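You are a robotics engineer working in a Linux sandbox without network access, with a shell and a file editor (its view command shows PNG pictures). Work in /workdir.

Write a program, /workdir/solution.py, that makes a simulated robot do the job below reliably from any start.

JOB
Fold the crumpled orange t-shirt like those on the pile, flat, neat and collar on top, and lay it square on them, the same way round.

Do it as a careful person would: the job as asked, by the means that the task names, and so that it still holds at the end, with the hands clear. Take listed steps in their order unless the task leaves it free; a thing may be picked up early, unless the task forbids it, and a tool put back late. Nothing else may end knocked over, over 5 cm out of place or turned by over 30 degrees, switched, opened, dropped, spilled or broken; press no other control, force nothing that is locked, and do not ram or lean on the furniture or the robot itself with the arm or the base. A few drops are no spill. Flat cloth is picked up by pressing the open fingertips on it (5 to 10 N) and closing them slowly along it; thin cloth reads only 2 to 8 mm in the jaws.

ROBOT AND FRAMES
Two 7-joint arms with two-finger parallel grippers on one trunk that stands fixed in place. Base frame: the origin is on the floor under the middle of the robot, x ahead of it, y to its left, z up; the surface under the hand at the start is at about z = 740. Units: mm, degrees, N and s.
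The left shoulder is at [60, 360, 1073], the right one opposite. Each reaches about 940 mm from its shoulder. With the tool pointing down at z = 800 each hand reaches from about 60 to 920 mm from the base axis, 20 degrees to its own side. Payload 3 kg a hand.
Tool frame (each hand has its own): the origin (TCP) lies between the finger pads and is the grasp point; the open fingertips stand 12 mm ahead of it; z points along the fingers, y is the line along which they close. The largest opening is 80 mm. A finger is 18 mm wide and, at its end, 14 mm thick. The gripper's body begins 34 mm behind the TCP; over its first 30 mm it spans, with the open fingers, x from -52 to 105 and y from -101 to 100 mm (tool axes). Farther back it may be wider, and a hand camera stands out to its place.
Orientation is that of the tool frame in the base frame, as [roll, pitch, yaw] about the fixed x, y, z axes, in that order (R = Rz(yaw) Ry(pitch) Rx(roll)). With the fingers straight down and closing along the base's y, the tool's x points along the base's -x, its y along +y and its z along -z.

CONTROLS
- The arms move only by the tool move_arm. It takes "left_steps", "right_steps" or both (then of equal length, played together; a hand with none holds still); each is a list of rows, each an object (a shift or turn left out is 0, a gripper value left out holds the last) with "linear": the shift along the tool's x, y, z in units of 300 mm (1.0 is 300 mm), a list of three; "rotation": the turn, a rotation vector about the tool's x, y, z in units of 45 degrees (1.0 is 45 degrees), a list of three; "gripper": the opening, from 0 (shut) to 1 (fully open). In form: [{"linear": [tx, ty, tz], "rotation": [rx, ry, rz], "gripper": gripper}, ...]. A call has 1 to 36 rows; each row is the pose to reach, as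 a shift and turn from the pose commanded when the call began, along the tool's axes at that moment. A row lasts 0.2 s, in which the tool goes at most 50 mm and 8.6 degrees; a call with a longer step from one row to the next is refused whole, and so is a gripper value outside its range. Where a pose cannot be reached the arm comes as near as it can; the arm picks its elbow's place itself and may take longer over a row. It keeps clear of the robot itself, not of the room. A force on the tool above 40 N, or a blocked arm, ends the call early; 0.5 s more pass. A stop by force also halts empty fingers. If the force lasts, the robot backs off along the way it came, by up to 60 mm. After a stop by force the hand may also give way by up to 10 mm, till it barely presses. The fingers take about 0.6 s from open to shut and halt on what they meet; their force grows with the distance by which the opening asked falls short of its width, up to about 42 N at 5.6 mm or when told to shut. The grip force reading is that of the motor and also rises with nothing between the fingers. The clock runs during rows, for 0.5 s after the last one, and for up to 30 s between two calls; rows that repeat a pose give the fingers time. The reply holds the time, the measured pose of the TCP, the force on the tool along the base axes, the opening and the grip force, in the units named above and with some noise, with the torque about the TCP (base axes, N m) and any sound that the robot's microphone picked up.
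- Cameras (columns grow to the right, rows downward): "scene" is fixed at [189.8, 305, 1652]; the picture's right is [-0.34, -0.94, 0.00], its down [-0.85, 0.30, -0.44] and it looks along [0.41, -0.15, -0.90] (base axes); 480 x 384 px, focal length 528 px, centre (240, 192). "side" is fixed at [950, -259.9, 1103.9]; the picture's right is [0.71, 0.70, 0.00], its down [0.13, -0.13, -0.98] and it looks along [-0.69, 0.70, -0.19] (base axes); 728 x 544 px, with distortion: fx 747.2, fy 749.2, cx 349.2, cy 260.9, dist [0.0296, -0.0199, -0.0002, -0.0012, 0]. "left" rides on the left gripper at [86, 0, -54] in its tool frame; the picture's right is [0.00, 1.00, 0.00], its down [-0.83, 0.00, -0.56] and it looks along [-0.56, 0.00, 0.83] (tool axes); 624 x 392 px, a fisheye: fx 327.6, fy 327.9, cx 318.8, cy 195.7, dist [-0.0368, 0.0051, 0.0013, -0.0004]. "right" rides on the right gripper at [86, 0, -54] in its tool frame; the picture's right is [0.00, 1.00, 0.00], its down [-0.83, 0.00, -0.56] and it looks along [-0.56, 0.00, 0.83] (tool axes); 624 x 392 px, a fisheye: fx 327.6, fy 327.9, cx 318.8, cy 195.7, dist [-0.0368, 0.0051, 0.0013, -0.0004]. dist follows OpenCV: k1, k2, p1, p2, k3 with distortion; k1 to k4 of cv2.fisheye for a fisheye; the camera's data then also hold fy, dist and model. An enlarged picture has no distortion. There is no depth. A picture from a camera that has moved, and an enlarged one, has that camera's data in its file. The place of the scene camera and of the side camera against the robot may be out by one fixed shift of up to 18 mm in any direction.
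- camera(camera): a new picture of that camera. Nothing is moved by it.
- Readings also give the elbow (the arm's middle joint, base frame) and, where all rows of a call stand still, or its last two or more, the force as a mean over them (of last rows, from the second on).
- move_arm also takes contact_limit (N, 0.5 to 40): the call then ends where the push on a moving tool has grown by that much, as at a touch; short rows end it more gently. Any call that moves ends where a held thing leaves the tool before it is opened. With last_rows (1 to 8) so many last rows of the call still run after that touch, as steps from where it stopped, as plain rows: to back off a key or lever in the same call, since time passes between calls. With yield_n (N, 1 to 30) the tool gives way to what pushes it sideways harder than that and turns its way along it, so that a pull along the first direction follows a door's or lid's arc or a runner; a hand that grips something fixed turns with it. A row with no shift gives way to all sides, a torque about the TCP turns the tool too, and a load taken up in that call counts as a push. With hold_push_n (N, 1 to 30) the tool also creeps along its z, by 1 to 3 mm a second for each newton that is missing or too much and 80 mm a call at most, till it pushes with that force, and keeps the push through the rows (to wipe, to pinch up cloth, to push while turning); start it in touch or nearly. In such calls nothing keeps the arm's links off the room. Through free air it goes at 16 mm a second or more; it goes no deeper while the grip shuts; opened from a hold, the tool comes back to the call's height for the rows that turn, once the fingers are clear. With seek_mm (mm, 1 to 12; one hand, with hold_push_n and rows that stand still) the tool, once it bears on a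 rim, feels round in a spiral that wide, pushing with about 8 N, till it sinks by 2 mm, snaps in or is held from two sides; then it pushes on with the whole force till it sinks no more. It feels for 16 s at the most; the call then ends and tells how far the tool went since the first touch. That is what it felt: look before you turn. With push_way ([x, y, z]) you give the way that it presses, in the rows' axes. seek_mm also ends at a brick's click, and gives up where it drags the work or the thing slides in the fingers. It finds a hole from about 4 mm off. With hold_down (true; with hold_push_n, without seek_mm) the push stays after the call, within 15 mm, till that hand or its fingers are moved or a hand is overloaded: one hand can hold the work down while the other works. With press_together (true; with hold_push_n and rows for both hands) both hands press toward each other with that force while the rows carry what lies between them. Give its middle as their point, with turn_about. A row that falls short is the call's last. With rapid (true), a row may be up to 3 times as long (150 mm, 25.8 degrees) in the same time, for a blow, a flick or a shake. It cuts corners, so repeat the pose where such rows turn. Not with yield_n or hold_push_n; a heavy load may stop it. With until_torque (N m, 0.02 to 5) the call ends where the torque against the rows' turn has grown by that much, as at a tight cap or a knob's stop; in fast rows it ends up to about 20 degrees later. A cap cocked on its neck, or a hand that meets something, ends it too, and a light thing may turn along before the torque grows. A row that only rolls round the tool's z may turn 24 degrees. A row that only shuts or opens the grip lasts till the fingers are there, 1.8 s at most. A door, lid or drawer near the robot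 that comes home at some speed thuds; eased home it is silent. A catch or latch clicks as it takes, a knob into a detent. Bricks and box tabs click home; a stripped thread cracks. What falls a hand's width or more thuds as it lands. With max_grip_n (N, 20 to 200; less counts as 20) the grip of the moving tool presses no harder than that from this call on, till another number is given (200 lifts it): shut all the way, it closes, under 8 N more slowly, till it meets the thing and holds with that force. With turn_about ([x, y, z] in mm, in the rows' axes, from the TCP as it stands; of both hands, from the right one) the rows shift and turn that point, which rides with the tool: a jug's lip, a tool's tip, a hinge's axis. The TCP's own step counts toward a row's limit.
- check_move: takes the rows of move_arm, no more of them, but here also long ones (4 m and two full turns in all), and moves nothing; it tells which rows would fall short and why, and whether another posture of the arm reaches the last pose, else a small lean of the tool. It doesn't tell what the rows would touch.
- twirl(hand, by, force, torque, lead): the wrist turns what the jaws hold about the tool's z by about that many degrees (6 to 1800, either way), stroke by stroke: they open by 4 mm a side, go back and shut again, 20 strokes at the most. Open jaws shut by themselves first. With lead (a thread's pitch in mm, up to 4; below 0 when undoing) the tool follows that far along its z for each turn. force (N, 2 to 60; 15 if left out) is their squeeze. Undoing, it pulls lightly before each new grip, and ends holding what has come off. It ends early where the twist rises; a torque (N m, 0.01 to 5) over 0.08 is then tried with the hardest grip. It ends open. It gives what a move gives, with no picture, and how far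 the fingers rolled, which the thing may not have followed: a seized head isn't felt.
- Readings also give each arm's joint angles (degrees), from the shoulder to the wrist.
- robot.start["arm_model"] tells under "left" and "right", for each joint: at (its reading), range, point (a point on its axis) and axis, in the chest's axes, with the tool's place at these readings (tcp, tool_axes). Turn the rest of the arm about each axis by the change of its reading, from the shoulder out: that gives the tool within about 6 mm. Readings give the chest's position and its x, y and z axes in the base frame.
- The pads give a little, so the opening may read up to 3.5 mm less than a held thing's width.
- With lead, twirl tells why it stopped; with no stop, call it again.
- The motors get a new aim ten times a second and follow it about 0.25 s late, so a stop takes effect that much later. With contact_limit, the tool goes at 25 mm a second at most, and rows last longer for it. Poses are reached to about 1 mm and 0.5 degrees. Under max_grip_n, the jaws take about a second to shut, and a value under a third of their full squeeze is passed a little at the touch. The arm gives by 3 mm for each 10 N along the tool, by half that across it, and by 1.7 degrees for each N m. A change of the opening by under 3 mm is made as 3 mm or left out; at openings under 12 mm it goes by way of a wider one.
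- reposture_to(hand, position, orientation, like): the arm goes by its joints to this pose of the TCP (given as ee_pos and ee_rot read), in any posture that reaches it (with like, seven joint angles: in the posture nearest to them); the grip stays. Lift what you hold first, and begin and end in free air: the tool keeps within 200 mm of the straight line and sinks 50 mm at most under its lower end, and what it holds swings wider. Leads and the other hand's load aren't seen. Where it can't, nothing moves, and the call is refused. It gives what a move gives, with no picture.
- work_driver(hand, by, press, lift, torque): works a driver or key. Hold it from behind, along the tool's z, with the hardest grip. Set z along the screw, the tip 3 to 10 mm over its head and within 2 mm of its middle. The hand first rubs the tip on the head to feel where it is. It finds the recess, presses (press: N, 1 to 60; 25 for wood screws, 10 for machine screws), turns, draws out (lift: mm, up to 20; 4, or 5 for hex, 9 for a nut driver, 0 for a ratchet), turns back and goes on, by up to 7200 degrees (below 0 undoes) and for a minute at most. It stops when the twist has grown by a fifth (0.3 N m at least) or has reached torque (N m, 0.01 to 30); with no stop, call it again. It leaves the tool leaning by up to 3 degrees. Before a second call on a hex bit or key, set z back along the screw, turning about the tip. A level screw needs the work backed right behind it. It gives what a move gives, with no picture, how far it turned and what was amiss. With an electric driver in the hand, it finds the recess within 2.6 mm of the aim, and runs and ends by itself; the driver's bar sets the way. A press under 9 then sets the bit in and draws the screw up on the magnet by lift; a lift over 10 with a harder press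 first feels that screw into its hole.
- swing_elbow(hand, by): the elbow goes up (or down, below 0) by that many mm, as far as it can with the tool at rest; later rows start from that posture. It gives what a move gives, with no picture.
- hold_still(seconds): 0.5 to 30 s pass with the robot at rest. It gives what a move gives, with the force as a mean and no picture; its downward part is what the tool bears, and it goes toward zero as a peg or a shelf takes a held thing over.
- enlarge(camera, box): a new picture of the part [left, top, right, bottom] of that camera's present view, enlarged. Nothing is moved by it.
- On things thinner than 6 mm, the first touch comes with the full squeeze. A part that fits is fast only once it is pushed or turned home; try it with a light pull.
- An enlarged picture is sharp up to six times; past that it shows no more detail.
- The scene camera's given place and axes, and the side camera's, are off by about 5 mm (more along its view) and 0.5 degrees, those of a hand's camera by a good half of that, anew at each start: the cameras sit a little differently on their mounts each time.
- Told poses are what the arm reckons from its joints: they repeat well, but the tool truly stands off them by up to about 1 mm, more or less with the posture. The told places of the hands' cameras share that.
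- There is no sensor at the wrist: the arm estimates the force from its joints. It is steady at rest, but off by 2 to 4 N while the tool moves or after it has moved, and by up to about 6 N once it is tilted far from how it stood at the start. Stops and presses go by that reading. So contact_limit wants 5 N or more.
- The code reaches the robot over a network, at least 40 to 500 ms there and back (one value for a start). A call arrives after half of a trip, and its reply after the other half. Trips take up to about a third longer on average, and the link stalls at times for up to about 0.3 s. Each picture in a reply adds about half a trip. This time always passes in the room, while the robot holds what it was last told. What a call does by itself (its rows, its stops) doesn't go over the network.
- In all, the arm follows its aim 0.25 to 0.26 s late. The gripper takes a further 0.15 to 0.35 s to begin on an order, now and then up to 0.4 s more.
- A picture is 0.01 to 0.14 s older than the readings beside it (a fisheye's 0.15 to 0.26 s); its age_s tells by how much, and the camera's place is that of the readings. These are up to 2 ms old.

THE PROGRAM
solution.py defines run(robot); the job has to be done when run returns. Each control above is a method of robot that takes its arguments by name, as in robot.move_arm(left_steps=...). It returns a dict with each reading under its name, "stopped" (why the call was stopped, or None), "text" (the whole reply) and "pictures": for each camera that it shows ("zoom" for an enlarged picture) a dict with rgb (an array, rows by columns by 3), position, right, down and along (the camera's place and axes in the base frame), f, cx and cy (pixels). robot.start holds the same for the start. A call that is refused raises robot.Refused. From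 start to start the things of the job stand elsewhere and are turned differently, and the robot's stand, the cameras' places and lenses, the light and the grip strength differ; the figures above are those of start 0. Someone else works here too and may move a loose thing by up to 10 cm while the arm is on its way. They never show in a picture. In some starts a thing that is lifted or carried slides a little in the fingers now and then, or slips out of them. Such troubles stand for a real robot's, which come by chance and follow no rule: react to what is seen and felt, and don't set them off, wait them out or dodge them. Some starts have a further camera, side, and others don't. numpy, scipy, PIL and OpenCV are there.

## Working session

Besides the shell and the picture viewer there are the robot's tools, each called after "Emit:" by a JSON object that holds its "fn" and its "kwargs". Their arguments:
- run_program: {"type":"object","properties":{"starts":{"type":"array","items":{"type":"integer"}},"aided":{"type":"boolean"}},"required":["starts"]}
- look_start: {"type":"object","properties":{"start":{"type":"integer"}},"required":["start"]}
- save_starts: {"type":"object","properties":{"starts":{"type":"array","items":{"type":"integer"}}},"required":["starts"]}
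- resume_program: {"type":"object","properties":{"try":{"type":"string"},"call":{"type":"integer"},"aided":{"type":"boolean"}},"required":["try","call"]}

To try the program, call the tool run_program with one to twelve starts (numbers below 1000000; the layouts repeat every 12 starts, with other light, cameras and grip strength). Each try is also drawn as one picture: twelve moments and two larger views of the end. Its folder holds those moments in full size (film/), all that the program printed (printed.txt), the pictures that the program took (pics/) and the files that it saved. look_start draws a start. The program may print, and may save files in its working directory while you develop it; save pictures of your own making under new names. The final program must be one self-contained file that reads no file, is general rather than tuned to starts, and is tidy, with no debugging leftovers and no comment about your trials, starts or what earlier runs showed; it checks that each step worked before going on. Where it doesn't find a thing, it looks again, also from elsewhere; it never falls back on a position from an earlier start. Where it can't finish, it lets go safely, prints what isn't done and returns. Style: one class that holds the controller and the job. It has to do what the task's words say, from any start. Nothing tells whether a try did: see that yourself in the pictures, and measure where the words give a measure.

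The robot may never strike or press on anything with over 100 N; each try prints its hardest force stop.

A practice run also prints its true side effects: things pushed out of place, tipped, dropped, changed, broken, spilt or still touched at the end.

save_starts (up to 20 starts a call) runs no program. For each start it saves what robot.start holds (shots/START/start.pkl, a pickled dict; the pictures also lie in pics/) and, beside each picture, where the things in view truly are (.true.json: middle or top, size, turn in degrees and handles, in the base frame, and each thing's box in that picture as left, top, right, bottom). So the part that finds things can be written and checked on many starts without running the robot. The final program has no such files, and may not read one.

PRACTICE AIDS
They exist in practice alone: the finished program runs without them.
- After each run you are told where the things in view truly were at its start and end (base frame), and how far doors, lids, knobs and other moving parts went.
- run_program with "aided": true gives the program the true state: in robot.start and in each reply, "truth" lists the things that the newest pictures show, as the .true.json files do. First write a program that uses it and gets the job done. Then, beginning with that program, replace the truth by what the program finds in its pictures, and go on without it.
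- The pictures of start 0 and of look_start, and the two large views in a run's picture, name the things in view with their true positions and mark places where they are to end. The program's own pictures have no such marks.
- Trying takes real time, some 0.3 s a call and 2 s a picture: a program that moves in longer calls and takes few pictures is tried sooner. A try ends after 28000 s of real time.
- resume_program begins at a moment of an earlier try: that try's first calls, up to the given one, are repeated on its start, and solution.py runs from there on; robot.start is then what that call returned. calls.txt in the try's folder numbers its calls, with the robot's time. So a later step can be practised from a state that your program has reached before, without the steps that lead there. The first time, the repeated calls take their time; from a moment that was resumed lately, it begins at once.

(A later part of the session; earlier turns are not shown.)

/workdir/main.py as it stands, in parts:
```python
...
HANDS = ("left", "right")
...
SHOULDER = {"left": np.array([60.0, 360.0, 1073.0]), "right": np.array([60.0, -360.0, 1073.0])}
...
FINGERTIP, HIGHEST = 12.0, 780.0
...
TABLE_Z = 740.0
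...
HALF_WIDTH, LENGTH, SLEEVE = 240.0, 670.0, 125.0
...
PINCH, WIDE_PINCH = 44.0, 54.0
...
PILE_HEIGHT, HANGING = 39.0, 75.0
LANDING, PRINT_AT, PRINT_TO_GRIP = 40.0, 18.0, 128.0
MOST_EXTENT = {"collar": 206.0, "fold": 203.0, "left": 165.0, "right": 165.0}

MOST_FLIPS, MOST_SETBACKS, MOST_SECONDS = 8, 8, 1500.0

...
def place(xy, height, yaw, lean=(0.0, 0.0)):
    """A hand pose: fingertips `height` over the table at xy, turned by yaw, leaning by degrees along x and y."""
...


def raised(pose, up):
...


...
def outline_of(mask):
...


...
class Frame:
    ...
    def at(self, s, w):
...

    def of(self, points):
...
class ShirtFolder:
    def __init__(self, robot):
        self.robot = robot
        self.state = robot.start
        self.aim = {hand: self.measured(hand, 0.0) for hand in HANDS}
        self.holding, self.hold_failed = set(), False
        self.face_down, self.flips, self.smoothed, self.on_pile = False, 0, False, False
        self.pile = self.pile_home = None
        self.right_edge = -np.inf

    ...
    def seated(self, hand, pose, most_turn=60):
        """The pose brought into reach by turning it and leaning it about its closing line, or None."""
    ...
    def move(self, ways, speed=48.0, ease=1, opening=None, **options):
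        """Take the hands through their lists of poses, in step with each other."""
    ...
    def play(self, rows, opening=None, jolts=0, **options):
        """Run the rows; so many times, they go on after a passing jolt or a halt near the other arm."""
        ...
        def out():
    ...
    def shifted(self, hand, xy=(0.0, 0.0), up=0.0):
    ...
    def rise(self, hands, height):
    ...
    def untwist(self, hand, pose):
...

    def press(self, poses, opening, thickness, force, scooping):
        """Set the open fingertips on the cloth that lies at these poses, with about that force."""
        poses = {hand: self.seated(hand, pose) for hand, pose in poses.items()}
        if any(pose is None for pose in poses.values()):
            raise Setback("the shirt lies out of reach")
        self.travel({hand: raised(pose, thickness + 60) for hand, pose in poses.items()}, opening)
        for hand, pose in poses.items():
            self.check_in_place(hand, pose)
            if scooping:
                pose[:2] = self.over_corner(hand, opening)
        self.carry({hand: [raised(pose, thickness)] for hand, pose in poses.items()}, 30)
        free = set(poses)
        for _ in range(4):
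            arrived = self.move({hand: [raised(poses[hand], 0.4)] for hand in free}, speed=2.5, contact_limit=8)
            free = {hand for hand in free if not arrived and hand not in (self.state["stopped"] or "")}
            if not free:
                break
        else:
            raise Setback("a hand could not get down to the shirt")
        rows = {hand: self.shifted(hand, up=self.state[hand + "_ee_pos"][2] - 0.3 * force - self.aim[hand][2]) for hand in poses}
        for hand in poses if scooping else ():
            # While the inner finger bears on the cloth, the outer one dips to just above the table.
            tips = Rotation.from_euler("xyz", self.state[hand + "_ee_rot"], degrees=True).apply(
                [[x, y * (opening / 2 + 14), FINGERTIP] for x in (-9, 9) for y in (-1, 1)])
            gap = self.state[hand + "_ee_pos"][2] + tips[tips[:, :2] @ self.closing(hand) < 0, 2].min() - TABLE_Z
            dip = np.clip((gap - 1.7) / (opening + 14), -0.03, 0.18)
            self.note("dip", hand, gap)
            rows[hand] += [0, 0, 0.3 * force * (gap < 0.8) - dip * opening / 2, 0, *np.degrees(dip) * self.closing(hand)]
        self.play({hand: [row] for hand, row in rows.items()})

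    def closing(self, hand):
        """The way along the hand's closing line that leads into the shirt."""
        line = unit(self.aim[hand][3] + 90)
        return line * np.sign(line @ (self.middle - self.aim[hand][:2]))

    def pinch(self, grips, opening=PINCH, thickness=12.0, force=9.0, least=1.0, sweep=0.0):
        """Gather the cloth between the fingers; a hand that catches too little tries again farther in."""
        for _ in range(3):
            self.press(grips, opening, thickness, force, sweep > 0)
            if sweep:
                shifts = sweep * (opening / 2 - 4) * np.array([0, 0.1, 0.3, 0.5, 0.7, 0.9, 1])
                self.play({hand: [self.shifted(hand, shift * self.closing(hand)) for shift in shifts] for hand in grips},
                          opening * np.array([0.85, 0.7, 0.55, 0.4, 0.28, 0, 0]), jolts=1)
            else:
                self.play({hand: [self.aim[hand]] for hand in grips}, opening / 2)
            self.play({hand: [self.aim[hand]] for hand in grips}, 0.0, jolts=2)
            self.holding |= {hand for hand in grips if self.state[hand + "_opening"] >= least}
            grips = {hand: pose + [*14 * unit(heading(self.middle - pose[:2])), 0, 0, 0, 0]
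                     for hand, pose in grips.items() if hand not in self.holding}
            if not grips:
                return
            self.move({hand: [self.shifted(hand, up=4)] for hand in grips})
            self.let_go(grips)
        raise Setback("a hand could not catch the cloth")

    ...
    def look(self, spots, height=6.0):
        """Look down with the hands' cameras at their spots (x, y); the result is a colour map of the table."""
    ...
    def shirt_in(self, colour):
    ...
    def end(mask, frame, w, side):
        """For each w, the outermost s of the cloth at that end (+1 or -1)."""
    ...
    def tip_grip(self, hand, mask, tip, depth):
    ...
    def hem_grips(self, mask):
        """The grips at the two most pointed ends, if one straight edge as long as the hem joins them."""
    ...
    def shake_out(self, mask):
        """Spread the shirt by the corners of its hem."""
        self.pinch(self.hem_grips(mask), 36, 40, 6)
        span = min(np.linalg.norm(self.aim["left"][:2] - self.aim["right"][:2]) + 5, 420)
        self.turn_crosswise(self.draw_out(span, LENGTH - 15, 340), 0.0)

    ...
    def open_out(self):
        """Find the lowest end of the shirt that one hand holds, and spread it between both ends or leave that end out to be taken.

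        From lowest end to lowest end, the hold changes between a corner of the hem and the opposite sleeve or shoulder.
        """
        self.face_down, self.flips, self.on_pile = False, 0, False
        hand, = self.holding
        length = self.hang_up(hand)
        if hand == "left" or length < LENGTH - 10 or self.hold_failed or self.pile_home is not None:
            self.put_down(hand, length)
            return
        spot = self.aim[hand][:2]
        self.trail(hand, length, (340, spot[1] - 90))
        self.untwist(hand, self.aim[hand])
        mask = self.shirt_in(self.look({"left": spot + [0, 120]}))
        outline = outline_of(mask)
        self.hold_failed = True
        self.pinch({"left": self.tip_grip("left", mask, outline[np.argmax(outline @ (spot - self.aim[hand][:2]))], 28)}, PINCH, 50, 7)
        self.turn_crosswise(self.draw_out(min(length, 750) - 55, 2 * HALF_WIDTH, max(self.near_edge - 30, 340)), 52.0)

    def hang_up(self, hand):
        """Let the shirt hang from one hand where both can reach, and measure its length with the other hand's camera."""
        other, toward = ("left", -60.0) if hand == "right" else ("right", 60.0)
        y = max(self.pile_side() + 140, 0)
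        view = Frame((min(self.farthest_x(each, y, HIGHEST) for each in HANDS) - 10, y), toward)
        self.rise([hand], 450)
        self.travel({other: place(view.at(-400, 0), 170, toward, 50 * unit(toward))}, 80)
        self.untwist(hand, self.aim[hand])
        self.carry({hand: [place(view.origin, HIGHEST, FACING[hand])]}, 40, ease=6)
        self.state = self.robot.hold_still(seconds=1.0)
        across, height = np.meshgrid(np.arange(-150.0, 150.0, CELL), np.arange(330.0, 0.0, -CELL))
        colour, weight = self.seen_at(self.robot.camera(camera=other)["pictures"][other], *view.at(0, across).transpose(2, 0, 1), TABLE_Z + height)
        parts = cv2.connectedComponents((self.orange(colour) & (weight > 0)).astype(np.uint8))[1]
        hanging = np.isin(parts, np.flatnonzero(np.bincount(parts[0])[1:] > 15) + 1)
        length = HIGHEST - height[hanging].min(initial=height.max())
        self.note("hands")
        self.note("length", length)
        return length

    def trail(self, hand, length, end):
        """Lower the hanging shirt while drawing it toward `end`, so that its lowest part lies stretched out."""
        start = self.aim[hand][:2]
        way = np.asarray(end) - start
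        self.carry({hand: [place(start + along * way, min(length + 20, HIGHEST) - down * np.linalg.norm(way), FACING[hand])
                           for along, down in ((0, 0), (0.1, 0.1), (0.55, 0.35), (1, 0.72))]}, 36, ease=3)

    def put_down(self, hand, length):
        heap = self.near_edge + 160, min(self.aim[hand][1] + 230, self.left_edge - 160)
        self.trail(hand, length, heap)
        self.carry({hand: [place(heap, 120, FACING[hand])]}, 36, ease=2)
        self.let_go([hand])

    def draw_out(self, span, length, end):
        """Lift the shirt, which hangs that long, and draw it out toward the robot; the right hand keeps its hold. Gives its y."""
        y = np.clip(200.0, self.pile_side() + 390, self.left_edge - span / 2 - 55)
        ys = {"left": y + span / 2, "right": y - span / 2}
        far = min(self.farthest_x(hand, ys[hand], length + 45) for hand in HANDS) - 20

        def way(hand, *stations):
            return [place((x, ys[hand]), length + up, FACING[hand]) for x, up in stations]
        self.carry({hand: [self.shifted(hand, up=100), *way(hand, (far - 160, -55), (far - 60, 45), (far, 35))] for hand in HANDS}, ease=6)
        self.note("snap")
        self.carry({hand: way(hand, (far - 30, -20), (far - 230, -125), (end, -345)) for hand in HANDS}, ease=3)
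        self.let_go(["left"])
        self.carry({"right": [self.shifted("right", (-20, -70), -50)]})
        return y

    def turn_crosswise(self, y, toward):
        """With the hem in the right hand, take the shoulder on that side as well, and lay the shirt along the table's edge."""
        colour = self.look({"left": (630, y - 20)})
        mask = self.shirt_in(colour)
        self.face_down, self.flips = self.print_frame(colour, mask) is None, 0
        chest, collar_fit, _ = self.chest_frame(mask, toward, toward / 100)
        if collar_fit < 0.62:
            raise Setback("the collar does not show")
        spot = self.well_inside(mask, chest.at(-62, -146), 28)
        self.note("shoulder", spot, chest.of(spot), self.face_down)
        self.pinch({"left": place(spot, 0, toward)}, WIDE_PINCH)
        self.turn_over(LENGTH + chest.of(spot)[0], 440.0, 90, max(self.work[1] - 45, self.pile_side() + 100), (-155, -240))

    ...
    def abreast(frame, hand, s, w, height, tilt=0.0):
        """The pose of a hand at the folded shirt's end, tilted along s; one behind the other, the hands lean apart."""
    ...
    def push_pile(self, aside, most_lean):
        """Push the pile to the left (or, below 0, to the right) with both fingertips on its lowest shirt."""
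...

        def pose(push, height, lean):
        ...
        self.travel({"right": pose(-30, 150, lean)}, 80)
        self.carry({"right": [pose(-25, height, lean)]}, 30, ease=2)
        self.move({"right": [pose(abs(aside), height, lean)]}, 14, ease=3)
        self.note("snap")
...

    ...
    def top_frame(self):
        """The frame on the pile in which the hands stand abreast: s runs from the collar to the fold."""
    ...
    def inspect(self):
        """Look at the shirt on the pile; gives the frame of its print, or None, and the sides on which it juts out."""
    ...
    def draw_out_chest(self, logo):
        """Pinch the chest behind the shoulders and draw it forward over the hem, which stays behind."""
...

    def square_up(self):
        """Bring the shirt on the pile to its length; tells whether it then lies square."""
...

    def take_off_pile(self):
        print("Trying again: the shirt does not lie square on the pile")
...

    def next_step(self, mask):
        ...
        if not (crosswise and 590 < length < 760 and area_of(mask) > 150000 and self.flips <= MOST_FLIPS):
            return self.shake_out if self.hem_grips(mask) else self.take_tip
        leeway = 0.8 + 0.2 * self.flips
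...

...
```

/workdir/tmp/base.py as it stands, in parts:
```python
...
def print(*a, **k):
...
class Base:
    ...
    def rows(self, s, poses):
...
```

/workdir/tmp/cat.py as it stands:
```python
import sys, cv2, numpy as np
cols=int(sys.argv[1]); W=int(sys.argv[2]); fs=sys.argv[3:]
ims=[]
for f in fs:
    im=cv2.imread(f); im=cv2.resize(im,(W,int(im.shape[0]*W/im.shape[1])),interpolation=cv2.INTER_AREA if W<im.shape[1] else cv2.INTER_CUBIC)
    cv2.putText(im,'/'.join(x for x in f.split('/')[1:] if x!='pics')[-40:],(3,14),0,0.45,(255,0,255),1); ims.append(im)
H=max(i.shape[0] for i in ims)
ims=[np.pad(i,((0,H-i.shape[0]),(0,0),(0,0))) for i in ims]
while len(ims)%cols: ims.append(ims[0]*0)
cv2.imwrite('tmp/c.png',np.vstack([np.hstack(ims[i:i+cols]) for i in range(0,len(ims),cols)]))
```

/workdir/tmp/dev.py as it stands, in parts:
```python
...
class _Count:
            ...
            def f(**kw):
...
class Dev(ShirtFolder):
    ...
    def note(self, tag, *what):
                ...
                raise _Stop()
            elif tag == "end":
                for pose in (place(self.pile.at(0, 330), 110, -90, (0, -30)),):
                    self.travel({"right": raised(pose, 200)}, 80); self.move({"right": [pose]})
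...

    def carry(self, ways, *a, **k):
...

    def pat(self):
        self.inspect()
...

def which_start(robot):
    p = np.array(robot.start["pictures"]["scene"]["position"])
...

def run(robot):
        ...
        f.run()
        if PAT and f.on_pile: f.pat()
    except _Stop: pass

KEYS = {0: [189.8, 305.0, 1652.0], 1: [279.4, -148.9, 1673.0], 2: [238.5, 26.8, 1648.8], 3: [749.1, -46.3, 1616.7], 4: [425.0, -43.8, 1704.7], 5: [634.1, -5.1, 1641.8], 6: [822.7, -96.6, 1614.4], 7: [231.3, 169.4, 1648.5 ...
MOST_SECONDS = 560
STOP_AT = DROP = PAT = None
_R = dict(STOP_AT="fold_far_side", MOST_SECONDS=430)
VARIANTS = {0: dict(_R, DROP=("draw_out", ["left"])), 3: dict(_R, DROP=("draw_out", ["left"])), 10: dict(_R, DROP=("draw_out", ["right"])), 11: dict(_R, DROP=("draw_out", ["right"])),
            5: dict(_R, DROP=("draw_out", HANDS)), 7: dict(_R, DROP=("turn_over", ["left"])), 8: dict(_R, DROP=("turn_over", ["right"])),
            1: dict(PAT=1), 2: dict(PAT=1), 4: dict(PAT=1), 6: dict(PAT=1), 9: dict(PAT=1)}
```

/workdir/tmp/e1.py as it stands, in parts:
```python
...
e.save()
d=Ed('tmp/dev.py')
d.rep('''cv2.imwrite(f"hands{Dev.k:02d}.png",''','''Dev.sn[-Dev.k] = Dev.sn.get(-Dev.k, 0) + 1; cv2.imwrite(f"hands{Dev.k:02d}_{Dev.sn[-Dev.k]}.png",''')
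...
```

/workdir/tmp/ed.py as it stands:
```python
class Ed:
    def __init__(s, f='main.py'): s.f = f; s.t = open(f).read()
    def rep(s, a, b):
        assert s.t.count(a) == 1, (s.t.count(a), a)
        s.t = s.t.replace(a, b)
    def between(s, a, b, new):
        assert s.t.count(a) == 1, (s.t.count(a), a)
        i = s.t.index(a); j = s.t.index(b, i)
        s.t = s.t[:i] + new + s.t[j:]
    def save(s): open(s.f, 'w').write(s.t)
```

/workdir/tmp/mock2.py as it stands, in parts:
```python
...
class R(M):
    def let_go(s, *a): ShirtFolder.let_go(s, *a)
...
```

View /workdir/tmp/c.png

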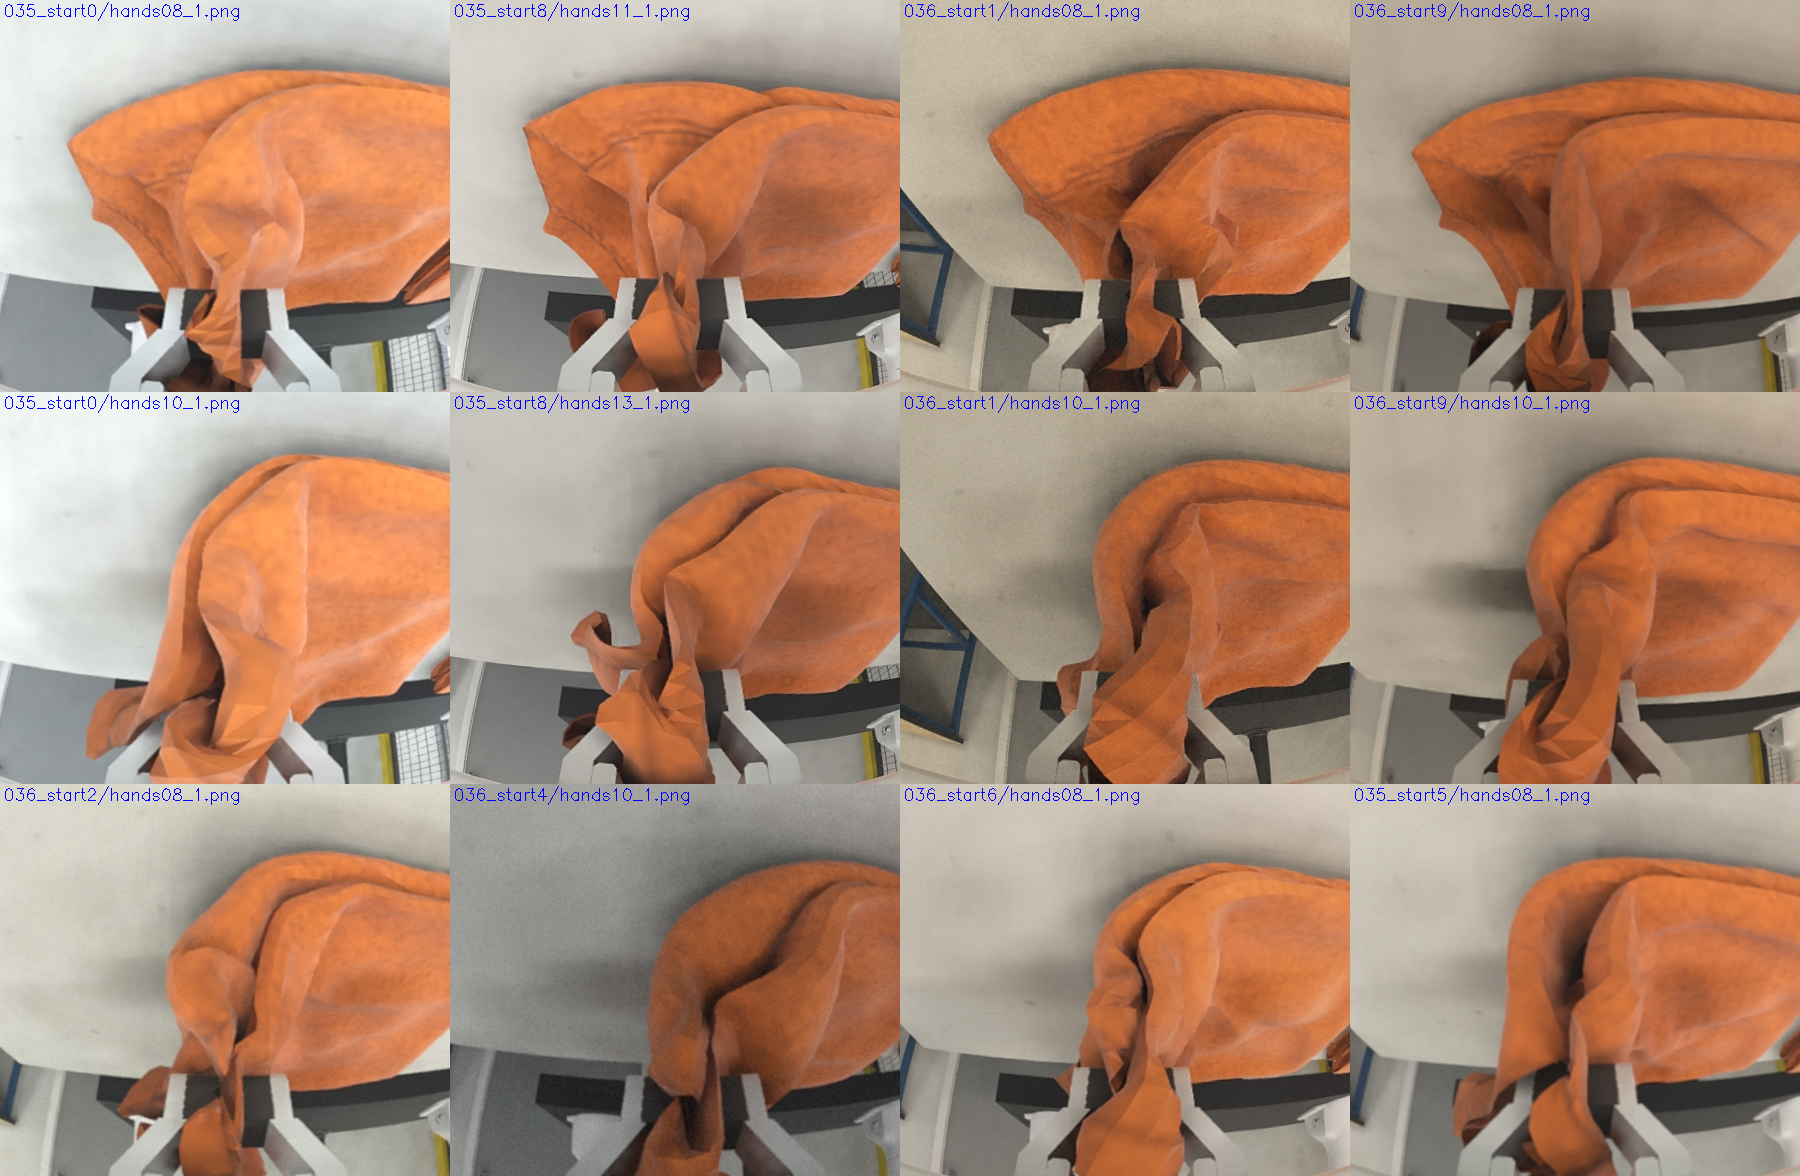

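```bash
cd /workdir && python tmp/endtab.py 036 1,2,4,6,9 | grep -vE "packet|corners" | cut -c1-200 | awk '/^==/{n=0} {n++; if(n<=7) print}'; sed -n '/^inspect/,/^inspect/p' runs/036_start6/log.txt | head -16 | cut -c1-150
```

```text
== s 1
   grip [8.0, 8.0] ['l[629,339,763]', 'r[420,353,762]']
   held [7.3, 7.3]
   inspect [-88.4  -7.2] -0.5 [175.1 206.8 139.5 145.4]  hem [[109, 122], [41, -29]] cor [[98, -105], [132, 135], [-198, 136], [-202, -135]] neck [43, -9] 827.0
   grip [3.1, 2.4] ['l[578,-183,802]', 'r[580,-402,801]']
   held [3.1, 2.4]
   inspect [14.4 -2. ] -2.0 [177.1 174.8 147.1 147.9]  hem [[126, 122], [83, -27]] cor [[152, -113], [140, 134], [-149, 141], [-152, -134]] neck [126, -5] 825.0
== s 2
   grip [5.9, 8.1] ['l[641,315,760]', 'r[402,309,761]']
   held [5.2, 7.4]
   inspect [-108.     3.6] 5.1 [177.2 212.5 158.3 143.6]  hem [[86, 63], [50, -60]] cor [[107, -131], [105, 138], [-205, 146], [-207, -139]] neck [61, 17] 824.0
   grip [3.7, 3.3] ['l[553,-181,802]', 'r[567,-399,801]']
   held [3.7, 3.0]
   inspect [21.1  6.7] 3.6 [193.2 174.2 155.2 147.2]  hem [[100, 64], [90, -53]] cor [[150, -131], [160, 132], [-146, 146], [-153, -136]] neck [176, 14] 832.0
== s 4
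   grip [9.0, 8.2] ['l[666,281,760]', 'r[439,281,761]']
   held [8.2, 7.8]
   inspect [-78.2  -5.1] -0.5 [177.1 207.4 141.9 145.4]  hem [[103, 74], [85, -49]] cor [[106, -116], [117, 124], [-183, 142], [-213, -129]] neck [83, 17] 823.0
   grip [2.3, 6.3] ['l[696,-56,802]', 'r[696,-276,800]']
   held [2.3, 5.9]
   inspect [16.  -4.7] 1.0 [189.1 176.7 143.3 146.7]  hem [[104, 72], [89, -49]] cor [[146, -133], [143, 130], [-145, 132], [-165, -130]] neck [151, 9] 834.0
== s 6
   grip [7.3, 7.8] ['l[688,313,761]', 'r[478,300,762]']
   held [6.8, 7.3]
   inspect [-81.5   3.5] 2.0 [175.1 209.3 143.8 141.6]  hem [[89, 83], [93, -47]] cor [[98, -124], [112, 134], [-207, 127], [-204, -144]] neck [77, -2] 821.0
   grip [0.0, 6.5] ['l[688,-31,801]', 'r[695,-250,801]']
   held [2.1, 3.1]
   inspect [33.3  7.6] -8.5 [190.9 172.5 149.8 140.6]  hem [[106, 75], [109, -41]] cor [[156, -132], [124, 143], [-160, 135], [-147, -126]] neck [145, 0] 837.0
== s 9
   grip [8.9, 11.0] ['l[652,365,760]', 'r[422,328,761]']
   held [8.2, 10.1]
   inspect [-67.3  -9.6] 0.0 [174. 202. 145. 147.]  hem [[106, 112], [74, -70]] cor [[112, -130], [109, 152], [-191, 143], [-190, -141]] neck [88, 0] 824.0
   grip [2.6, 6.5] ['l[550,-234,800]', 'r[551,-453,800]']
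   held [2.6, 3.6]
   inspect [10.8 -9.8] 0.0 [184. 172. 145. 149.]  hem [[133, 93], [95, -42]] cor [[153, -125], [138, 152], [-159, 139], [-154, -136]] neck [141, -2] 831.0
inspect [-81.5   3.5] 2.0 [175.1 209.3 143.8 141.6] front [147. 151. 168. 161. 171. 155. 153.] back [-205. -206. -200.] left [133. 144. 136.] right [-
  #152 t=276.7 (2184) l[673,-31,888] F[-1,0,2] o39.8 j[18,81,56,-48] r[679,-250,887] F[3,-2,-1] o40.0 j[14,110,44,-74]
share left 0.0 1964
share right 14.3 1959
  #155 t=278.4 (2192) l[672,-32,826] F[-2,-1,1] o39.8 j[16,81,51,-48] r[680,-251,827] F[1,-2,-1] o40.0 j[13,109,39,-73]
  #156 t=281.9 (2230) l[673,-31,802] F[-3,0,3] o39.8 j[16,80,49,-48] r[680,-250,802] F[2,-1,3] o40.0 j[12,108,36,-73]
  #157 t=283.5 (2252) l[672,-31,803] F[-2,-1,3] o39.8 j[16,80,49,-48] r[681,-251,801] F[1,-3,3] o40.0 j[12,108,36,-73]
  #158 t=284.3 (2262) l[673,-31,802] F[-2,-1,4] o39.8 j[16,80,49,-48] r[680,-251,800] F[1,-2,6] o40.0 j[12,108,35,-73]
  #159 t=287.2 (2313) l[688,-31,801] F[-3,-2,1] o0.0 j[16,75,52,-49] r[695,-250,801] F[0,-1,6] o6.5 j[12,104,37,-73]
  #160 t=288.0 (2325) l[688,-31,801] F[-3,-2,1] o0.0 j[16,75,52,-49] r[695,-250,801] F[0,-1,6] o6.5 j[12,104,37,-73]
  #161 t=288.8 (2337) l[688,-30,805] F[-1,0,0] o0.0 j[16,75,52,-49] r[695,-250,801] F[0,-1,6] o6.5 j[12,104,37,-73]
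  #162 t=290.0 (2354) l[689,-30,806] F[0,-1,0] o39.8 j[16,75,52,-49] r[695,-250,801] F[0,-1,6] o6.5 j[12,104,37,-73]
  #163 t=291.6 (2376) l[688,-30,885] F[-3,-1,0] o40.0 j[17,77,58,-50] r[696,-250,800] F[-3,-1,7] o6.5 j[12,104,37,-73]
  #164 t=292.6 (2390) l[660,-38,886] F[-2,0,-1] o40.0 j[18,84,55,-48] r[696,-250,800] F[-3,-1,7] o6.5 j[12,104,37,-73]
share left 0.0 1965
  #166 t=293.8 (2408) l[661,-38,828] F[-2,-2,0] o40.0 j[16,83,50,-47] r[695,-250,800] F[-2,-1,6] o6.5 j[12,104,37,-73]
```

```bash
cd /workdir && python tmp/cat.py 2 940 runs/036_start6/hands09_1.png runs/036_start9/hands11_1.png runs/036_start2/hands09_1.png runs/036_start4/hands11_1.png
```

```text
(no output)
```

View /workdir/tmp/c.png

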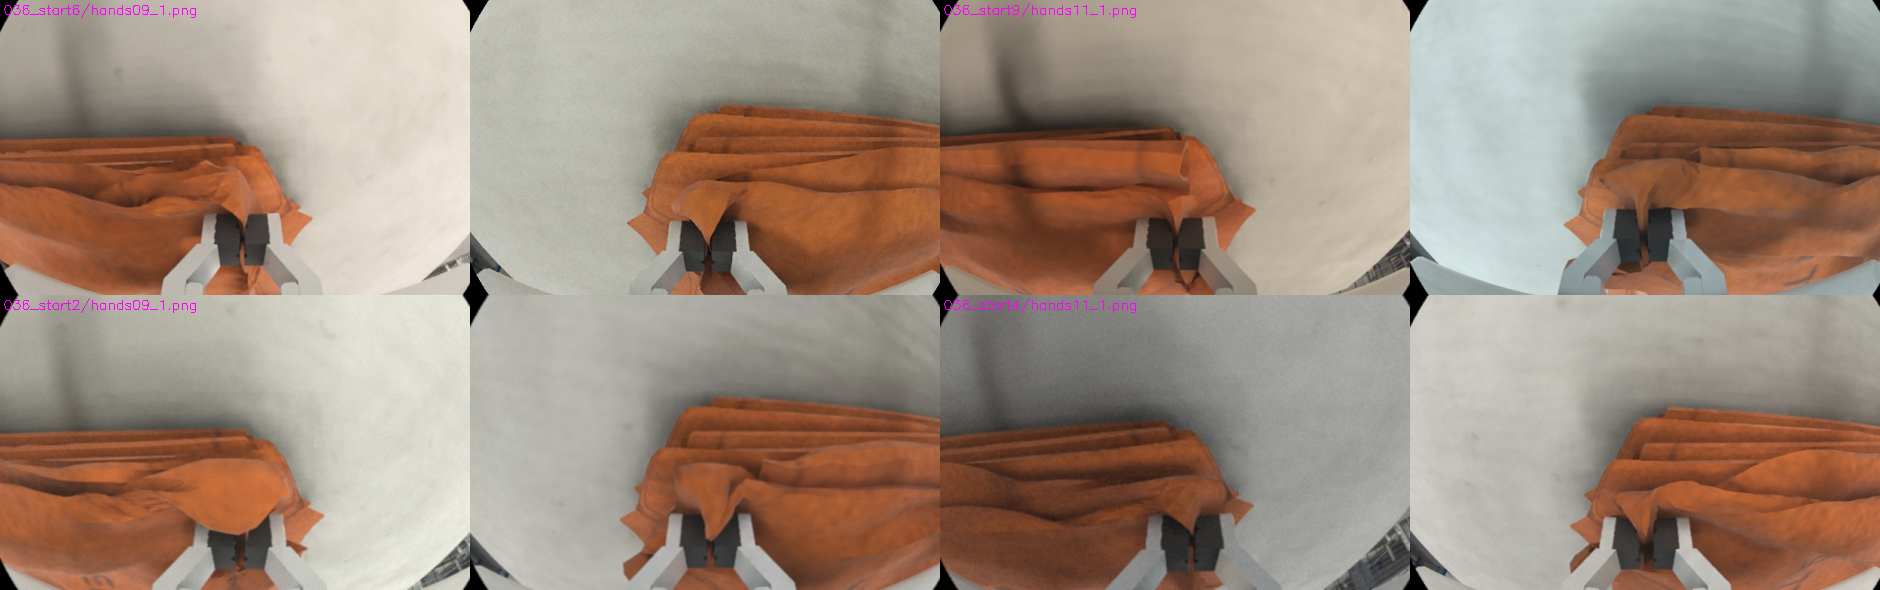

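```bash
cd /workdir && grep -n "LANDING\|DRAWN_OUT\|PRINT_AT" tmp/main_v8.py | cut -c1-220; diff <(sed -n '/def lay_on_pile/,/let_go/p' tmp/main_v8.py) <(sed -n '/def lay_on_pile/,/let_go/p' main.py) | cut -c1-200; python tmp/endtab.py 035 0,2,3,4,5,6,7,8,9,10 | grep -E "^==|inspect|packet" | sed -e 's/hem.*cor/cor/' | cut -c1-170; python tmp/endtab.py 036 1,2,4,6,9 | grep -E "packet|corners"; cat tmp/endtab.py
```

```text
36:LANDING, PRINT_AT, PRINT_TO_GRIP = 28.0, 15.0, 128.0
880:        need = next((aside for aside in range(0, 900, 5) if np.linalg.norm(self.pile.at(PRINT_AT + PRINT_TO_GRIP, 118 + aside) - SHOULDER["left"][:2]) < 812), room)
961:        top, touch = self.top_frame(), hang - 5 - LANDING
991:        start, goal = self.pile.of(logo.origin)[0] + PRINT_TO_GRIP, PRINT_AT + PRINT_TO_GRIP - 9
1004:            if self.pile.of(logo.origin)[0] > PRINT_AT - 30:
6c6
<         beside = 560, max(y, self.pile.origin[1] + self.pile_size[1] / 2 + 205), top.angle
---
>         beside = 560, max(y, self.pile_side() + 205), top.angle
19a20
>         self.on_pile = True
== s 0
  packet [475.1 109.5] 94.1 336.0 282.1 -1.1
   inspect [-104.7  -13. ] 1.1 [175. 209. 147. 149.]  cor [[72, -127], [91, 144], [-207, 141], [-204, -144]] neck [6, -12] 831.0
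   inspect [ 10.3 -11. ] -2.1 [189. 175. 149. 153.]  cor [[142, -133], [165, 118], [-162, 141], [-173, -141]] neck [156, -12] 822.0
== s 2
  packet [552.9  29.5] 91.7 345.0 286.9 0.9
   inspect [-115.4  -12.2] 4.5 [178.  230.7 142.6 151.9]  cor [[90, -134], [91, 143], [-230, 131], [-203, -151]] neck [56, -2] 814.0
   inspect [17.7 -7.2] 0.5 [183.9 183.6 144.4 148. ]  cor [[154, -126], [154, 132], [-173, 140], [-156, -139]] neck [160, 5] 825.0
== s 3
  packet [547.9  35.1] 88.0 338.0 286.9 2.3
   inspect [-128.    -7.1] 2.0 [176. 226. 148. 146.]  cor [[87, -122], [99, 128], [-218, 141], [-212, -142]] neck [39, -12] 823.0
   inspect [23.1 -6. ] -3.0 [192. 174. 150. 146.]  cor [[159, -133], [165, 127], [-169, 145], [-162, -131]] neck [159, -17] 824.0
== s 4
  packet [559.8   5. ] 91.0 353.0 288.1 2.3
   inspect [-94.  -13.3] 2.4 [177.6 212.  143.4 155.4]  cor [[101, -124], [110, 132], [-216, 133], [-217, -141]] neck [76, 8] 825.0
   inspect [ 18.  -11.6] 2.3 [191.3 175.7 139.7 152.7]  cor [[144, -124], [149, 124], [-172, 130], [-162, -138]] neck [151, 0] 826.0
== s 5
  packet [596.   23.8] 91.6 347.0 277.3 0.9
   inspect [-86.5 -16.3] -3.8 [177.1 204.6 140.  153.9]  cor [[81, -131], [97, 144], [-202, 136], [-204, -144]] neck [70, -9] 822.0
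   inspect [ 24.7 -15.3] -4.8 [184.9 172.7 141.5 158.5]  cor [[154, -134], [156, 134], [-163, 139], [-155, -131]] neck [156, -9] 826.0
== s 6
  packet [571.2  25. ] 92.9 340.0 285.0 0.0
   inspect [-81.3 -16.5] 3.5 [176.9 208.  149.2 145.6]  cor [[101, -127], [106, 136], [-205, 135], [-203, -146]] neck [69, -7] 824.0
   inspect [ 22.4 -12.2] 4.5 [189.  172.6 147.6 144.6]  cor [[148, -121], [153, 133], [-165, 140], [-162, -146]] neck [157, -3] 823.0
== s 7
  packet [523.5  29.8] 91.7 349.0 288.0 -0.7
   inspect [-88.9  -5. ] -4.1 [175. 209. 149. 149.]  cor [[91, -136], [97, 146], [-204, 144], [-216, -140]] neck [45, -5] 826.0
   inspect [20. -9.] 0.0 [193. 175. 147. 153.]  cor [[154, -149], [162, 140], [-156, 137], [-177, -141]] neck [174, -2] 828.0
== s 8
  packet [564.3  49. ] 90.9 325.0 282.3 2.1
   inspect [-112.5  -12.4] -0.2 [178.  220.3 145.2 138.6]  cor [[103, -118], [109, 133], [-208, 135], [-205, -134]] neck [14, -16] 827.0
   inspect [ 22.  -12.3] -0.8 [193.  170.2 149.3 138.9]  cor [[139, -136], [155, 119], [-152, 145], [-150, -123]] neck [151, -14] 825.0
== s 9
  packet [538.4  15.7] 91.6 359.0 290.1 -1.8
   inspect [-84.2  -9. ] 11.4 [175.9 208.2 149.3 151. ]  cor [[81, -137], [95, 133], [-209, 143], [-203, -152]] neck [84, 19] 827.0
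   inspect [19.4 -3.6] 3.8 [179.8 176.7 151.2 155.8]  cor [[153, -135], [126, 127], [-170, 147], [-165, -149]] neck [126, 3] 827.0
== s 10
  packet [475.6  83.8] 91.8 351.0 286.4 -3.5
   inspect [-85.7  -8. ] 1.0 [176. 216. 154. 148.]  cor [[118, 133], [-201, 147], [-216, -142], [103, -130]] neck [88, 11] 831.0
   inspect [18.6 -6. ] -1.3 [190. 176. 156. 150.]  cor [[143, -129], [144, 141], [-167, 141], [-170, -137]] neck [145, 12] 826.0
  packet [501.5  78.6] 85.3 331.0 276.0 0.0
  corners [ 324. -103.] [320. 105.]
  packet [522.7  26.7] 90.8 347.0 285.8 -1.3
  corners [ 328. -111.] [325. 113.]
  packet [553.4   6.5] 92.4 347.0 283.8 -1.3
  corners [ 319. -115.] [327. 112.]
  packet [595.5  27. ] 93.6 351.0 274.5 0.8
  corners [ 323. -107.] [327. 108.]
  packet [568.9  70.8] 95.4 351.0 294.5 1.6
  corners [ 322. -120.] [317. 118.]
# endtab.py RUN starts : grips, landing and tug in the pile frame
import sys,re,numpy as np
sys.path.insert(0,'.')
from main import *
np.set_printoptions(precision=0,suppress=True,legacy="1.25")
run=sys.argv[1]
for s in sys.argv[2].split(','):
    L=open(f'runs/{run}_start{s}/log.txt').read().split('\n')
    i=max(i for i,l in enumerate(L) if l.startswith('STEP lay_on')); print('== s',s)
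    pile=None; prev=None
    for l in L[i:]:
        if l.startswith('pile'): v=[float(x) for x in re.findall(r'-?[\d.]+',l)]; pile=Frame(v[:2],v[2])
        if l.startswith(('corners','packet')): print(' ',l)
        if l.startswith('  #'):
            o=[float(x) for x in re.findall(r' o([\d.]+)',l)]
            if max(o)<20 and (prev is None or min(prev)>=18): print('   grip',o,re.findall(r'[lr]\[[^\]]*\]',l))
            if prev and max(prev)<20 and min(o)>20: print('   held',prev)
            prev=o
        if l.startswith('map') and 'own' in l:
            own=np.array(eval(re.search(r'own (\[\[.*?\]\])',l)[1])); cor=np.array(eval(re.search(r'cor (\[\[.*?\]\])',l)[1])); neck=np.array(eval(re.search(r'neck (\[.*?\])',l)[1]))
            last=(np.int32(pile.of(own[:,:2]).T).tolist(),np.int32(pile.of(cor[:,:2]).T).tolist(),np.int32(pile.of(neck[:2])).tolist(),l.split()[5])
        if l.startswith('inspect'): print('  ',l[:l.index('front')],'hem',last[0][:2],'cor',last[1],'neck',last[2],last[3])
```

```bash
cd /workdir && for r in 035_start{0,1,2,3,4,5,6,7,8,9,10}; do sed -n '/^STEP lay_on/,$p' runs/$r/log.txt | grep -m1 -A1 '^dip right' | tr '\n' ' ' | sed -e 's/  #.* r\[/ r[/' | cut -c1-100; echo; done
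cp main.py tmp/main_v9.py; cat > tmp/e5.py <<'E'
import sys; sys.path.insert(0,'tmp')
from ed import Ed
e = Ed('main.py')
def swap(a, b, new):
    i = e.t.index(a); j = e.t.index(b, i); e.t = e.t[:i] + new + e.t[j:]
e.rep("LANDING, PRINT_AT, PRINT_TO_GRIP = 40.0, 18.0, 128.0", "LANDING, PRINT_AT, PRINT_TO_GRIP = 12.0, 18.0, 128.0")
swap("        rows = {hand: self.shifted(hand, up=self.state[hand + \"_ee_pos\"][2] - 0.3 * force", "    def closing(", '''        rows = {}
        for hand in poses:
            sink = 0.0 if scooping and self.gap(hand) < 0.8 else 0.3 * force
            rows[hand] = raised(self.dipped(hand) if scooping else self.aim[hand], self.state[hand + "_ee_pos"][2] - sink - self.aim[hand][2])
        self.play({hand: [row] for hand, row in rows.items()})

    def gap(self, hand):
        """The height of the hand's outer fingertip over the table."""
        tips = Rotation.from_euler("xyz", self.state[hand + "_ee_rot"], degrees=True).apply(
            [[x, y * (self.state[hand + "_opening"] / 2 + 14), FINGERTIP] for x in (-9, 9) for y in (-1, 1)])
        return self.state[hand + "_ee_pos"][2] + tips[tips[:, :2] @ self.closing(hand) < 0, 2].min() - TABLE_Z

    def dipped(self, hand):
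        """The hand's pose, tilted about the inner finger, which bears on the cloth, till the outer one is just above the table."""
        opening = self.state[hand + "_opening"]
        dip = np.clip((self.gap(hand) - 1.7) / (opening + 14), -0.03, 0.0022 * opening)
        self.note("dip", hand, self.gap(hand))
        return self.aim[hand] + [0, 0, -dip * opening / 2, 0, *np.degrees(dip) * self.closing(hand)]

''')
swap("    def pinch(", "            self.play({hand: [self.aim[hand]] for hand in grips}, 0.0, jolts=2)", '''    def gather(self, hands, wide, narrow, sweep):
        """Close the fingers while the hands go into the shirt, by the share `sweep` of a finger's way."""
        openings = np.linspace(wide, narrow, int((wide - narrow) / 8 + 1.5))
        shifts = np.linspace(0, sweep * (wide - max(narrow, 8)) / 2, len(openings))
        self.play({hand: [self.shifted(hand, shift * self.closing(hand)) for shift in shifts] for hand in hands}, [*openings[1:], narrow], jolts=1)

    def pinch(self, grips, opening=PINCH, thickness=12.0, force=9.0, least=1.0, sweep=0.0):
        """Take the cloth between the fingers; a hand that catches too little tries again farther in."""
        for _ in range(3):
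            self.press(grips, opening, thickness, force, sweep > 0)
            if sweep > 0:
                for wide, narrow in ((1, 0.72), (0.72, 0.45)):
                    self.gather(grips, wide * opening, narrow * opening, sweep)
                    self.play({hand: [self.dipped(hand)] for hand in grips})
                self.gather(grips, narrow * opening, 0, sweep)
            elif sweep:
                self.gather(grips, opening, 0, sweep)
            else:
                self.play({hand: [self.aim[hand]] for hand in grips}, opening / 2)
''')
e.rep("def press(self, poses, opening, thickness, force, scooping):", "def press(self, poses, opening, thickness, force, scooping=False):")
# recovery
e.rep("self.holding, self.hold_failed = set(), False", "self.holding, self.hold_failed, self.untouched = set(), False, True")
e.rep('''            self.holding |= {hand''', '''            self.untouched = False
            self.holding |= {hand''')
e.rep("return self.shake_out if self.hem_grips(mask) else self.take_tip", "return self.shake_out if self.untouched and self.hem_grips(mask) else self.take_tip")
e.rep("self.turn_crosswise(self.draw_out(span, LENGTH - 15, 340), 0.0)", "self.turn_crosswise(self.draw_out(span, LENGTH - 15, 340), 0.0)")
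swap("        spot = self.aim[hand][:2]\n", "    def hang_up(", '''        self.hold_failed, spot = True, self.aim[hand][:2]
        self.trail(hand, length, spot, (340, spot[1] - 90))
        self.untwist(hand, self.aim[hand])
        mask = self.shirt_in(self.look({"left": (min(spot[0], 620), spot[1] + 160)}))
        outline = outline_of(mask)
        self.pinch({"left": self.tip_grip("left", mask, outline[np.argmax(outline @ (spot - self.aim[hand][:2]))], 28)}, PINCH, 50, 7)
        self.turn_crosswise(self.draw_out(min(length, 750) - 55, 2 * HALF_WIDTH, self.near_edge + 70), 52.0)

''')
e.rep("hanging = np.isin(parts, np.flatnonzero(np.bincount(parts[0])[1:] > 15) + 1)", "hanging = np.isin(parts, np.flatnonzero(np.bincount(parts[height > 200])[1:] > 200) + 1)")
swap("    def trail(", "        self.carry({hand: [place(start + along", '''    def trail(self, hand, length, start, end):
        """Lower the hanging shirt while drawing it along, so that its lowest part lies stretched out."""
        way = np.subtract(end, start)
''')
swap("    def put_down(", "        self.carry({hand: [place(heap", '''    def put_down(self, hand, length):
        """Leave the hanging shirt in a heap, with its lowest end in the right hand's reach."""
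        x, y = self.aim[hand][:2]
        x = min(x, SHOULDER["right"][0] + np.sqrt(750 ** 2 - min(y - SHOULDER["right"][1], 600) ** 2))
        heap = self.near_edge + 160, min(y + 230, self.left_edge - 160)
        self.trail(hand, length, (x, y), heap)
''')
e.rep("the right hand keeps its hold. Gives its y.", "the right hand keeps its hold. Gives where its chest lies.")
e.rep("        return y\n\n    def turn_crosswise(self, y, toward):", "        return end + 290, y - 20\n\n    def turn_crosswise(self, spot, toward):")
e.rep('colour = self.look({"left": (630, y - 20)})', 'colour = self.look({"left": (min(spot[0], 670), spot[1])})')
# push
e.rep('''self.carry({"right": [pose(-25, height, lean)]}, 30, ease=2)
        self.move({"right": [pose(abs(aside), height, lean)]}, 14, ease=3)''', '''self.carry({"right": [pose(-25, height - 1, lean)]}, 30, ease=2)
        self.move({"right": [pose(abs(aside), height + PUSH_RISE, lean)]}, PUSH_SPEED, ease=3)''')
e.rep("MOST_FLIPS, MOST_SETBACKS", "PUSH_RISE, PUSH_SPEED = 3.0, 10.0\nMOST_FLIPS, MOST_SETBACKS")
# tug and pats
swap("        start, goal = self.pile.of(logo.origin)[0] + PRINT_TO_GRIP", "        self.note(\"hands\")\n        self.let_go(HANDS, -20", '''        at, skew = self.pile.of(logo.origin)[0], np.radians(logo.angle - self.pile.angle) / 2
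        self.middle = self.pile.at(-150, 0)
        # The front finger stays put, so that it does not sweep the hem into the grip.
        self.pinch({hand: self.abreast(top, hand, -at - PRINT_TO_GRIP - skew * w, w, PILE_HEIGHT, -2) for hand, w in ws.items()}, 40, 36, 5, 2.0, -1)
        grips = {hand: top.of(self.aim[hand][:2]) for hand in HANDS}
        self.carry({hand: [self.abreast(top, hand, s - along * (PRINT_AT - at - skew * w - 29), 1.02 * w, PILE_HEIGHT + height)
                           for along, height in ((0.05, 38), (0.88, 38), (1, 12))] for hand, (s, w) in grips.items()}, 16, ease=2)
''')
swap("    def square_up(", "    def take_off_pile(", '''    def pat_flat(self):
        """Press down the rounded folds along both sides and across the near end."""
        top = self.top_frame()
        pats = [{"left": (s, -116), "right": (s, 116)} for s in (-95, -58, 15, 86, 123)]
        for spots in pats + [{"left": (123, w)} for w in (-60, 0, 60)]:
            poses = {hand: self.abreast(top, hand, s, w, PILE_HEIGHT) for hand, (s, w) in spots.items()}
            poses = {hand: pose for hand, pose in poses.items() if self.seated(hand, pose) is not None}
            if poses:
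                self.press(poses, 60, 24, 6)
                self.rise(poses, 120)
                self.note("pat", spots)

    def lies_square(self, logo, jutting):
        return (logo is not None and not jutting and abs(logo.angle - self.pile.angle) < 10
                and np.abs(self.pile.of(logo.origin) - [PRINT_AT, 0]).max() < 28)

    def square_up(self):
        """Bring the shirt on the pile to its length and pat it flat; tells whether it then lies square."""
        logo, jutting = self.inspect()
        for _ in range(2):
            if logo is not None and self.pile.of(logo.origin)[0] < PRINT_AT - 24:
                self.draw_out_chest(logo)
                logo, jutting = self.inspect()
        if logo is None:
            return False
        self.pat_flat()
        return self.lies_square(*self.inspect())

''')
e.save()
d = Ed('tmp/dev.py')
i = d.t.index("    def pat(self):"); j = d.t.index("def which_start"); d.t = d.t[:i] + d.t[j:]
d.rep("        if PAT and f.on_pile: f.pat()\n", "")
d.rep('''            elif tag == "end":
''', '''            elif tag == "pat":
                print("pat", what, self.robot.shirt and self.robot.shirt["top_z"], file=f)
            elif tag == "print":
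                print("truth", self.robot.shirt and {k: v for k, v in self.robot.shirt.items() if k in ("centre", "size", "yaw")}, file=f)
            elif tag == "end":
''')
d.t = d.t[:d.t.index('MOST_SECONDS = 560')] + '''MOST_SECONDS = 560
STOP_AT = DROP = None
_R = dict(STOP_AT="fold_far_side", MOST_SECONDS=430)
VARIANTS = {3: dict(_R, DROP=("draw_out", ["left"])), 10: dict(_R, DROP=("draw_out", ["right"])), 11: dict(_R, DROP=("draw_out", ["right"])),
            5: dict(_R, DROP=("draw_out", HANDS))}
'''
d.save()
E
python tmp/e5.py && cat main.py tmp/dev.py > solution.py; grep -o '"name": "orange t-shirt"[^}]*' <(tr -d '\n' < $(ls shots/0/pics/*scene.true.json) | tr -s ' ') | cut -c1-900; for s in 0 3 11; do python tmp/mock.py 020 $s 2>&1 | cut -c1-160 | grep -vE "^(inspect|print|tips|table|dip|touch|lay|strip)" | tail -18; done; python tmp/mock2.py 020 3 | tail -12
```

```text
dip right 1.3  r[356,350,759] F[0,0,5] o72.9 j[8,64,52,82] 

dip right 2.1  r[399,337,759] F[-1,1,6] o73.1 j[18,58,58,86] 

dip right 1.6  r[430,323,759] F[-1,0,5] o72.9 j[11,60,53,79] 

dip right 2.0  r[436,331,759] F[0,1,3] o72.7 j[3,53,57,78] 

dip right 1.9  r[445,301,759] F[0,-2,5] o72.9 j[-4,68,47,73] 

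dip right 1.0  r[479,317,759] F[-1,1,4] o72.9 j[-1,52,53,69] 

dip right 2.1  r[451,310,759] F[2,-4,5] o72.5 j[2,62,50,73] 

dip right 1.0  r[404,319,760] F[-2,1,2] o73.0 j[138,68,50,54] 

dip right 2.2  r[455,300,759] F[2,0,2] o72.8 j[-9,66,48,70] 

dip right 1.1  r[410,317,760] F[0,1,3] o72.7 j[18,67,52,85] 

dip right 1.5  r[349,380,759] F[-2,0,7] o73.0 j[3,51,56,82] 

"name": "orange t-shirt", "centre": [465.0, 389.0, 768.0], "corners": [[597.0, 320.0, 782.0], [566.0, 516.0, 749.0], [296.0, 610.0, 742.0], [317.0, 200.0, 752.0]], "top_z": 848.0, "own_corners": [[378.0, 175.0, 745.0], [296.0, 610.0, 742.0], [575.0, 418.0, 745.0], [549.0, 347.0, 741.0]], "lies_open": 0.27, "neck": [528.0, 412.0, 779.0], "box": [101, 221, 268, 384]
shoulder [618. 332.] [ -67.6 -145.7] True
STEP fold_near_side 0 False
STEP fold_far_side 1 True
STEP fold_in_half 1 True
draw 420 230.0 0.0
STEP lay_on_pile 1 True
aside 0 -20.2
recheck [ 0.6 -1.1] -0.6 280.0
pat {'left': (-95, -116), 'right': (-95, 116)}
pat {'left': (-58, -116), 'right': (-58, 116)}
pat {'left': (15, -116), 'right': (15, 116)}
pat {'left': (86, -116), 'right': (86, 116)}
pat {'left': (123, -116), 'right': (123, 116)}
pat {'left': (123, -60)}
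pat {'left': (123, 0)}
pat {'left': (123, 60)}
end
work [481.2 129.2] time 297.19999999999976
shoulder [754.  74.] [ -71.5 -133.2] True
STEP fold_near_side 0 False
STEP fold_far_side 1 True
STEP fold_in_half 1 True
draw 215 154.2 0.0
STEP lay_on_pile 1 True
aside 205 186.3
recheck [-0.8  0.7] -0.5 282.0
pat {'left': (-95, -116), 'right': (-95, 116)}
pat {'left': (-58, -116), 'right': (-58, 116)}
pat {'left': (15, -116), 'right': (15, 116)}
pat {'left': (86, -116), 'right': (86, 116)}
pat {'left': (123, -116), 'right': (123, 116)}
pat {'left': (123, -60)}
pat {'left': (123, 0)}
pat {'left': (123, 60)}
end
work [ 568. -121.] time 334.59999999999974
shoulder [762. -48.] [ -71.2 -141.3] True
STEP fold_near_side 0 False
STEP fold_far_side 1 True
STEP fold_in_half 1 True
draw 25 50.0 0.0
STEP lay_on_pile 1 True
aside 370 500.0
recheck [0. 0.] 0.0 278.0
pat {'left': (-95, -116), 'right': (-95, 116)}
pat {'left': (-58, -116), 'right': (-58, 116)}
pat {'left': (15, -116), 'right': (15, 116)}
pat {'left': (86, -116), 'right': (86, 116)}
pat {'left': (123, -116), 'right': (123, 116)}
pat {'left': (123, -60)}
pat {'left': (123, 0)}
pat {'left': (123, 60)}
end
work [ 530.  -294.2] time 342.39999999999975
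setback the collar does not show
69.39999999999999
table 418.0 658.0 -628.0
== left
tips 432.8 53.4
length 728.0
39.99999999999999
table 418.0 658.0 -628.0
== None
length 728.0
setback the collar does not show
69.8
```

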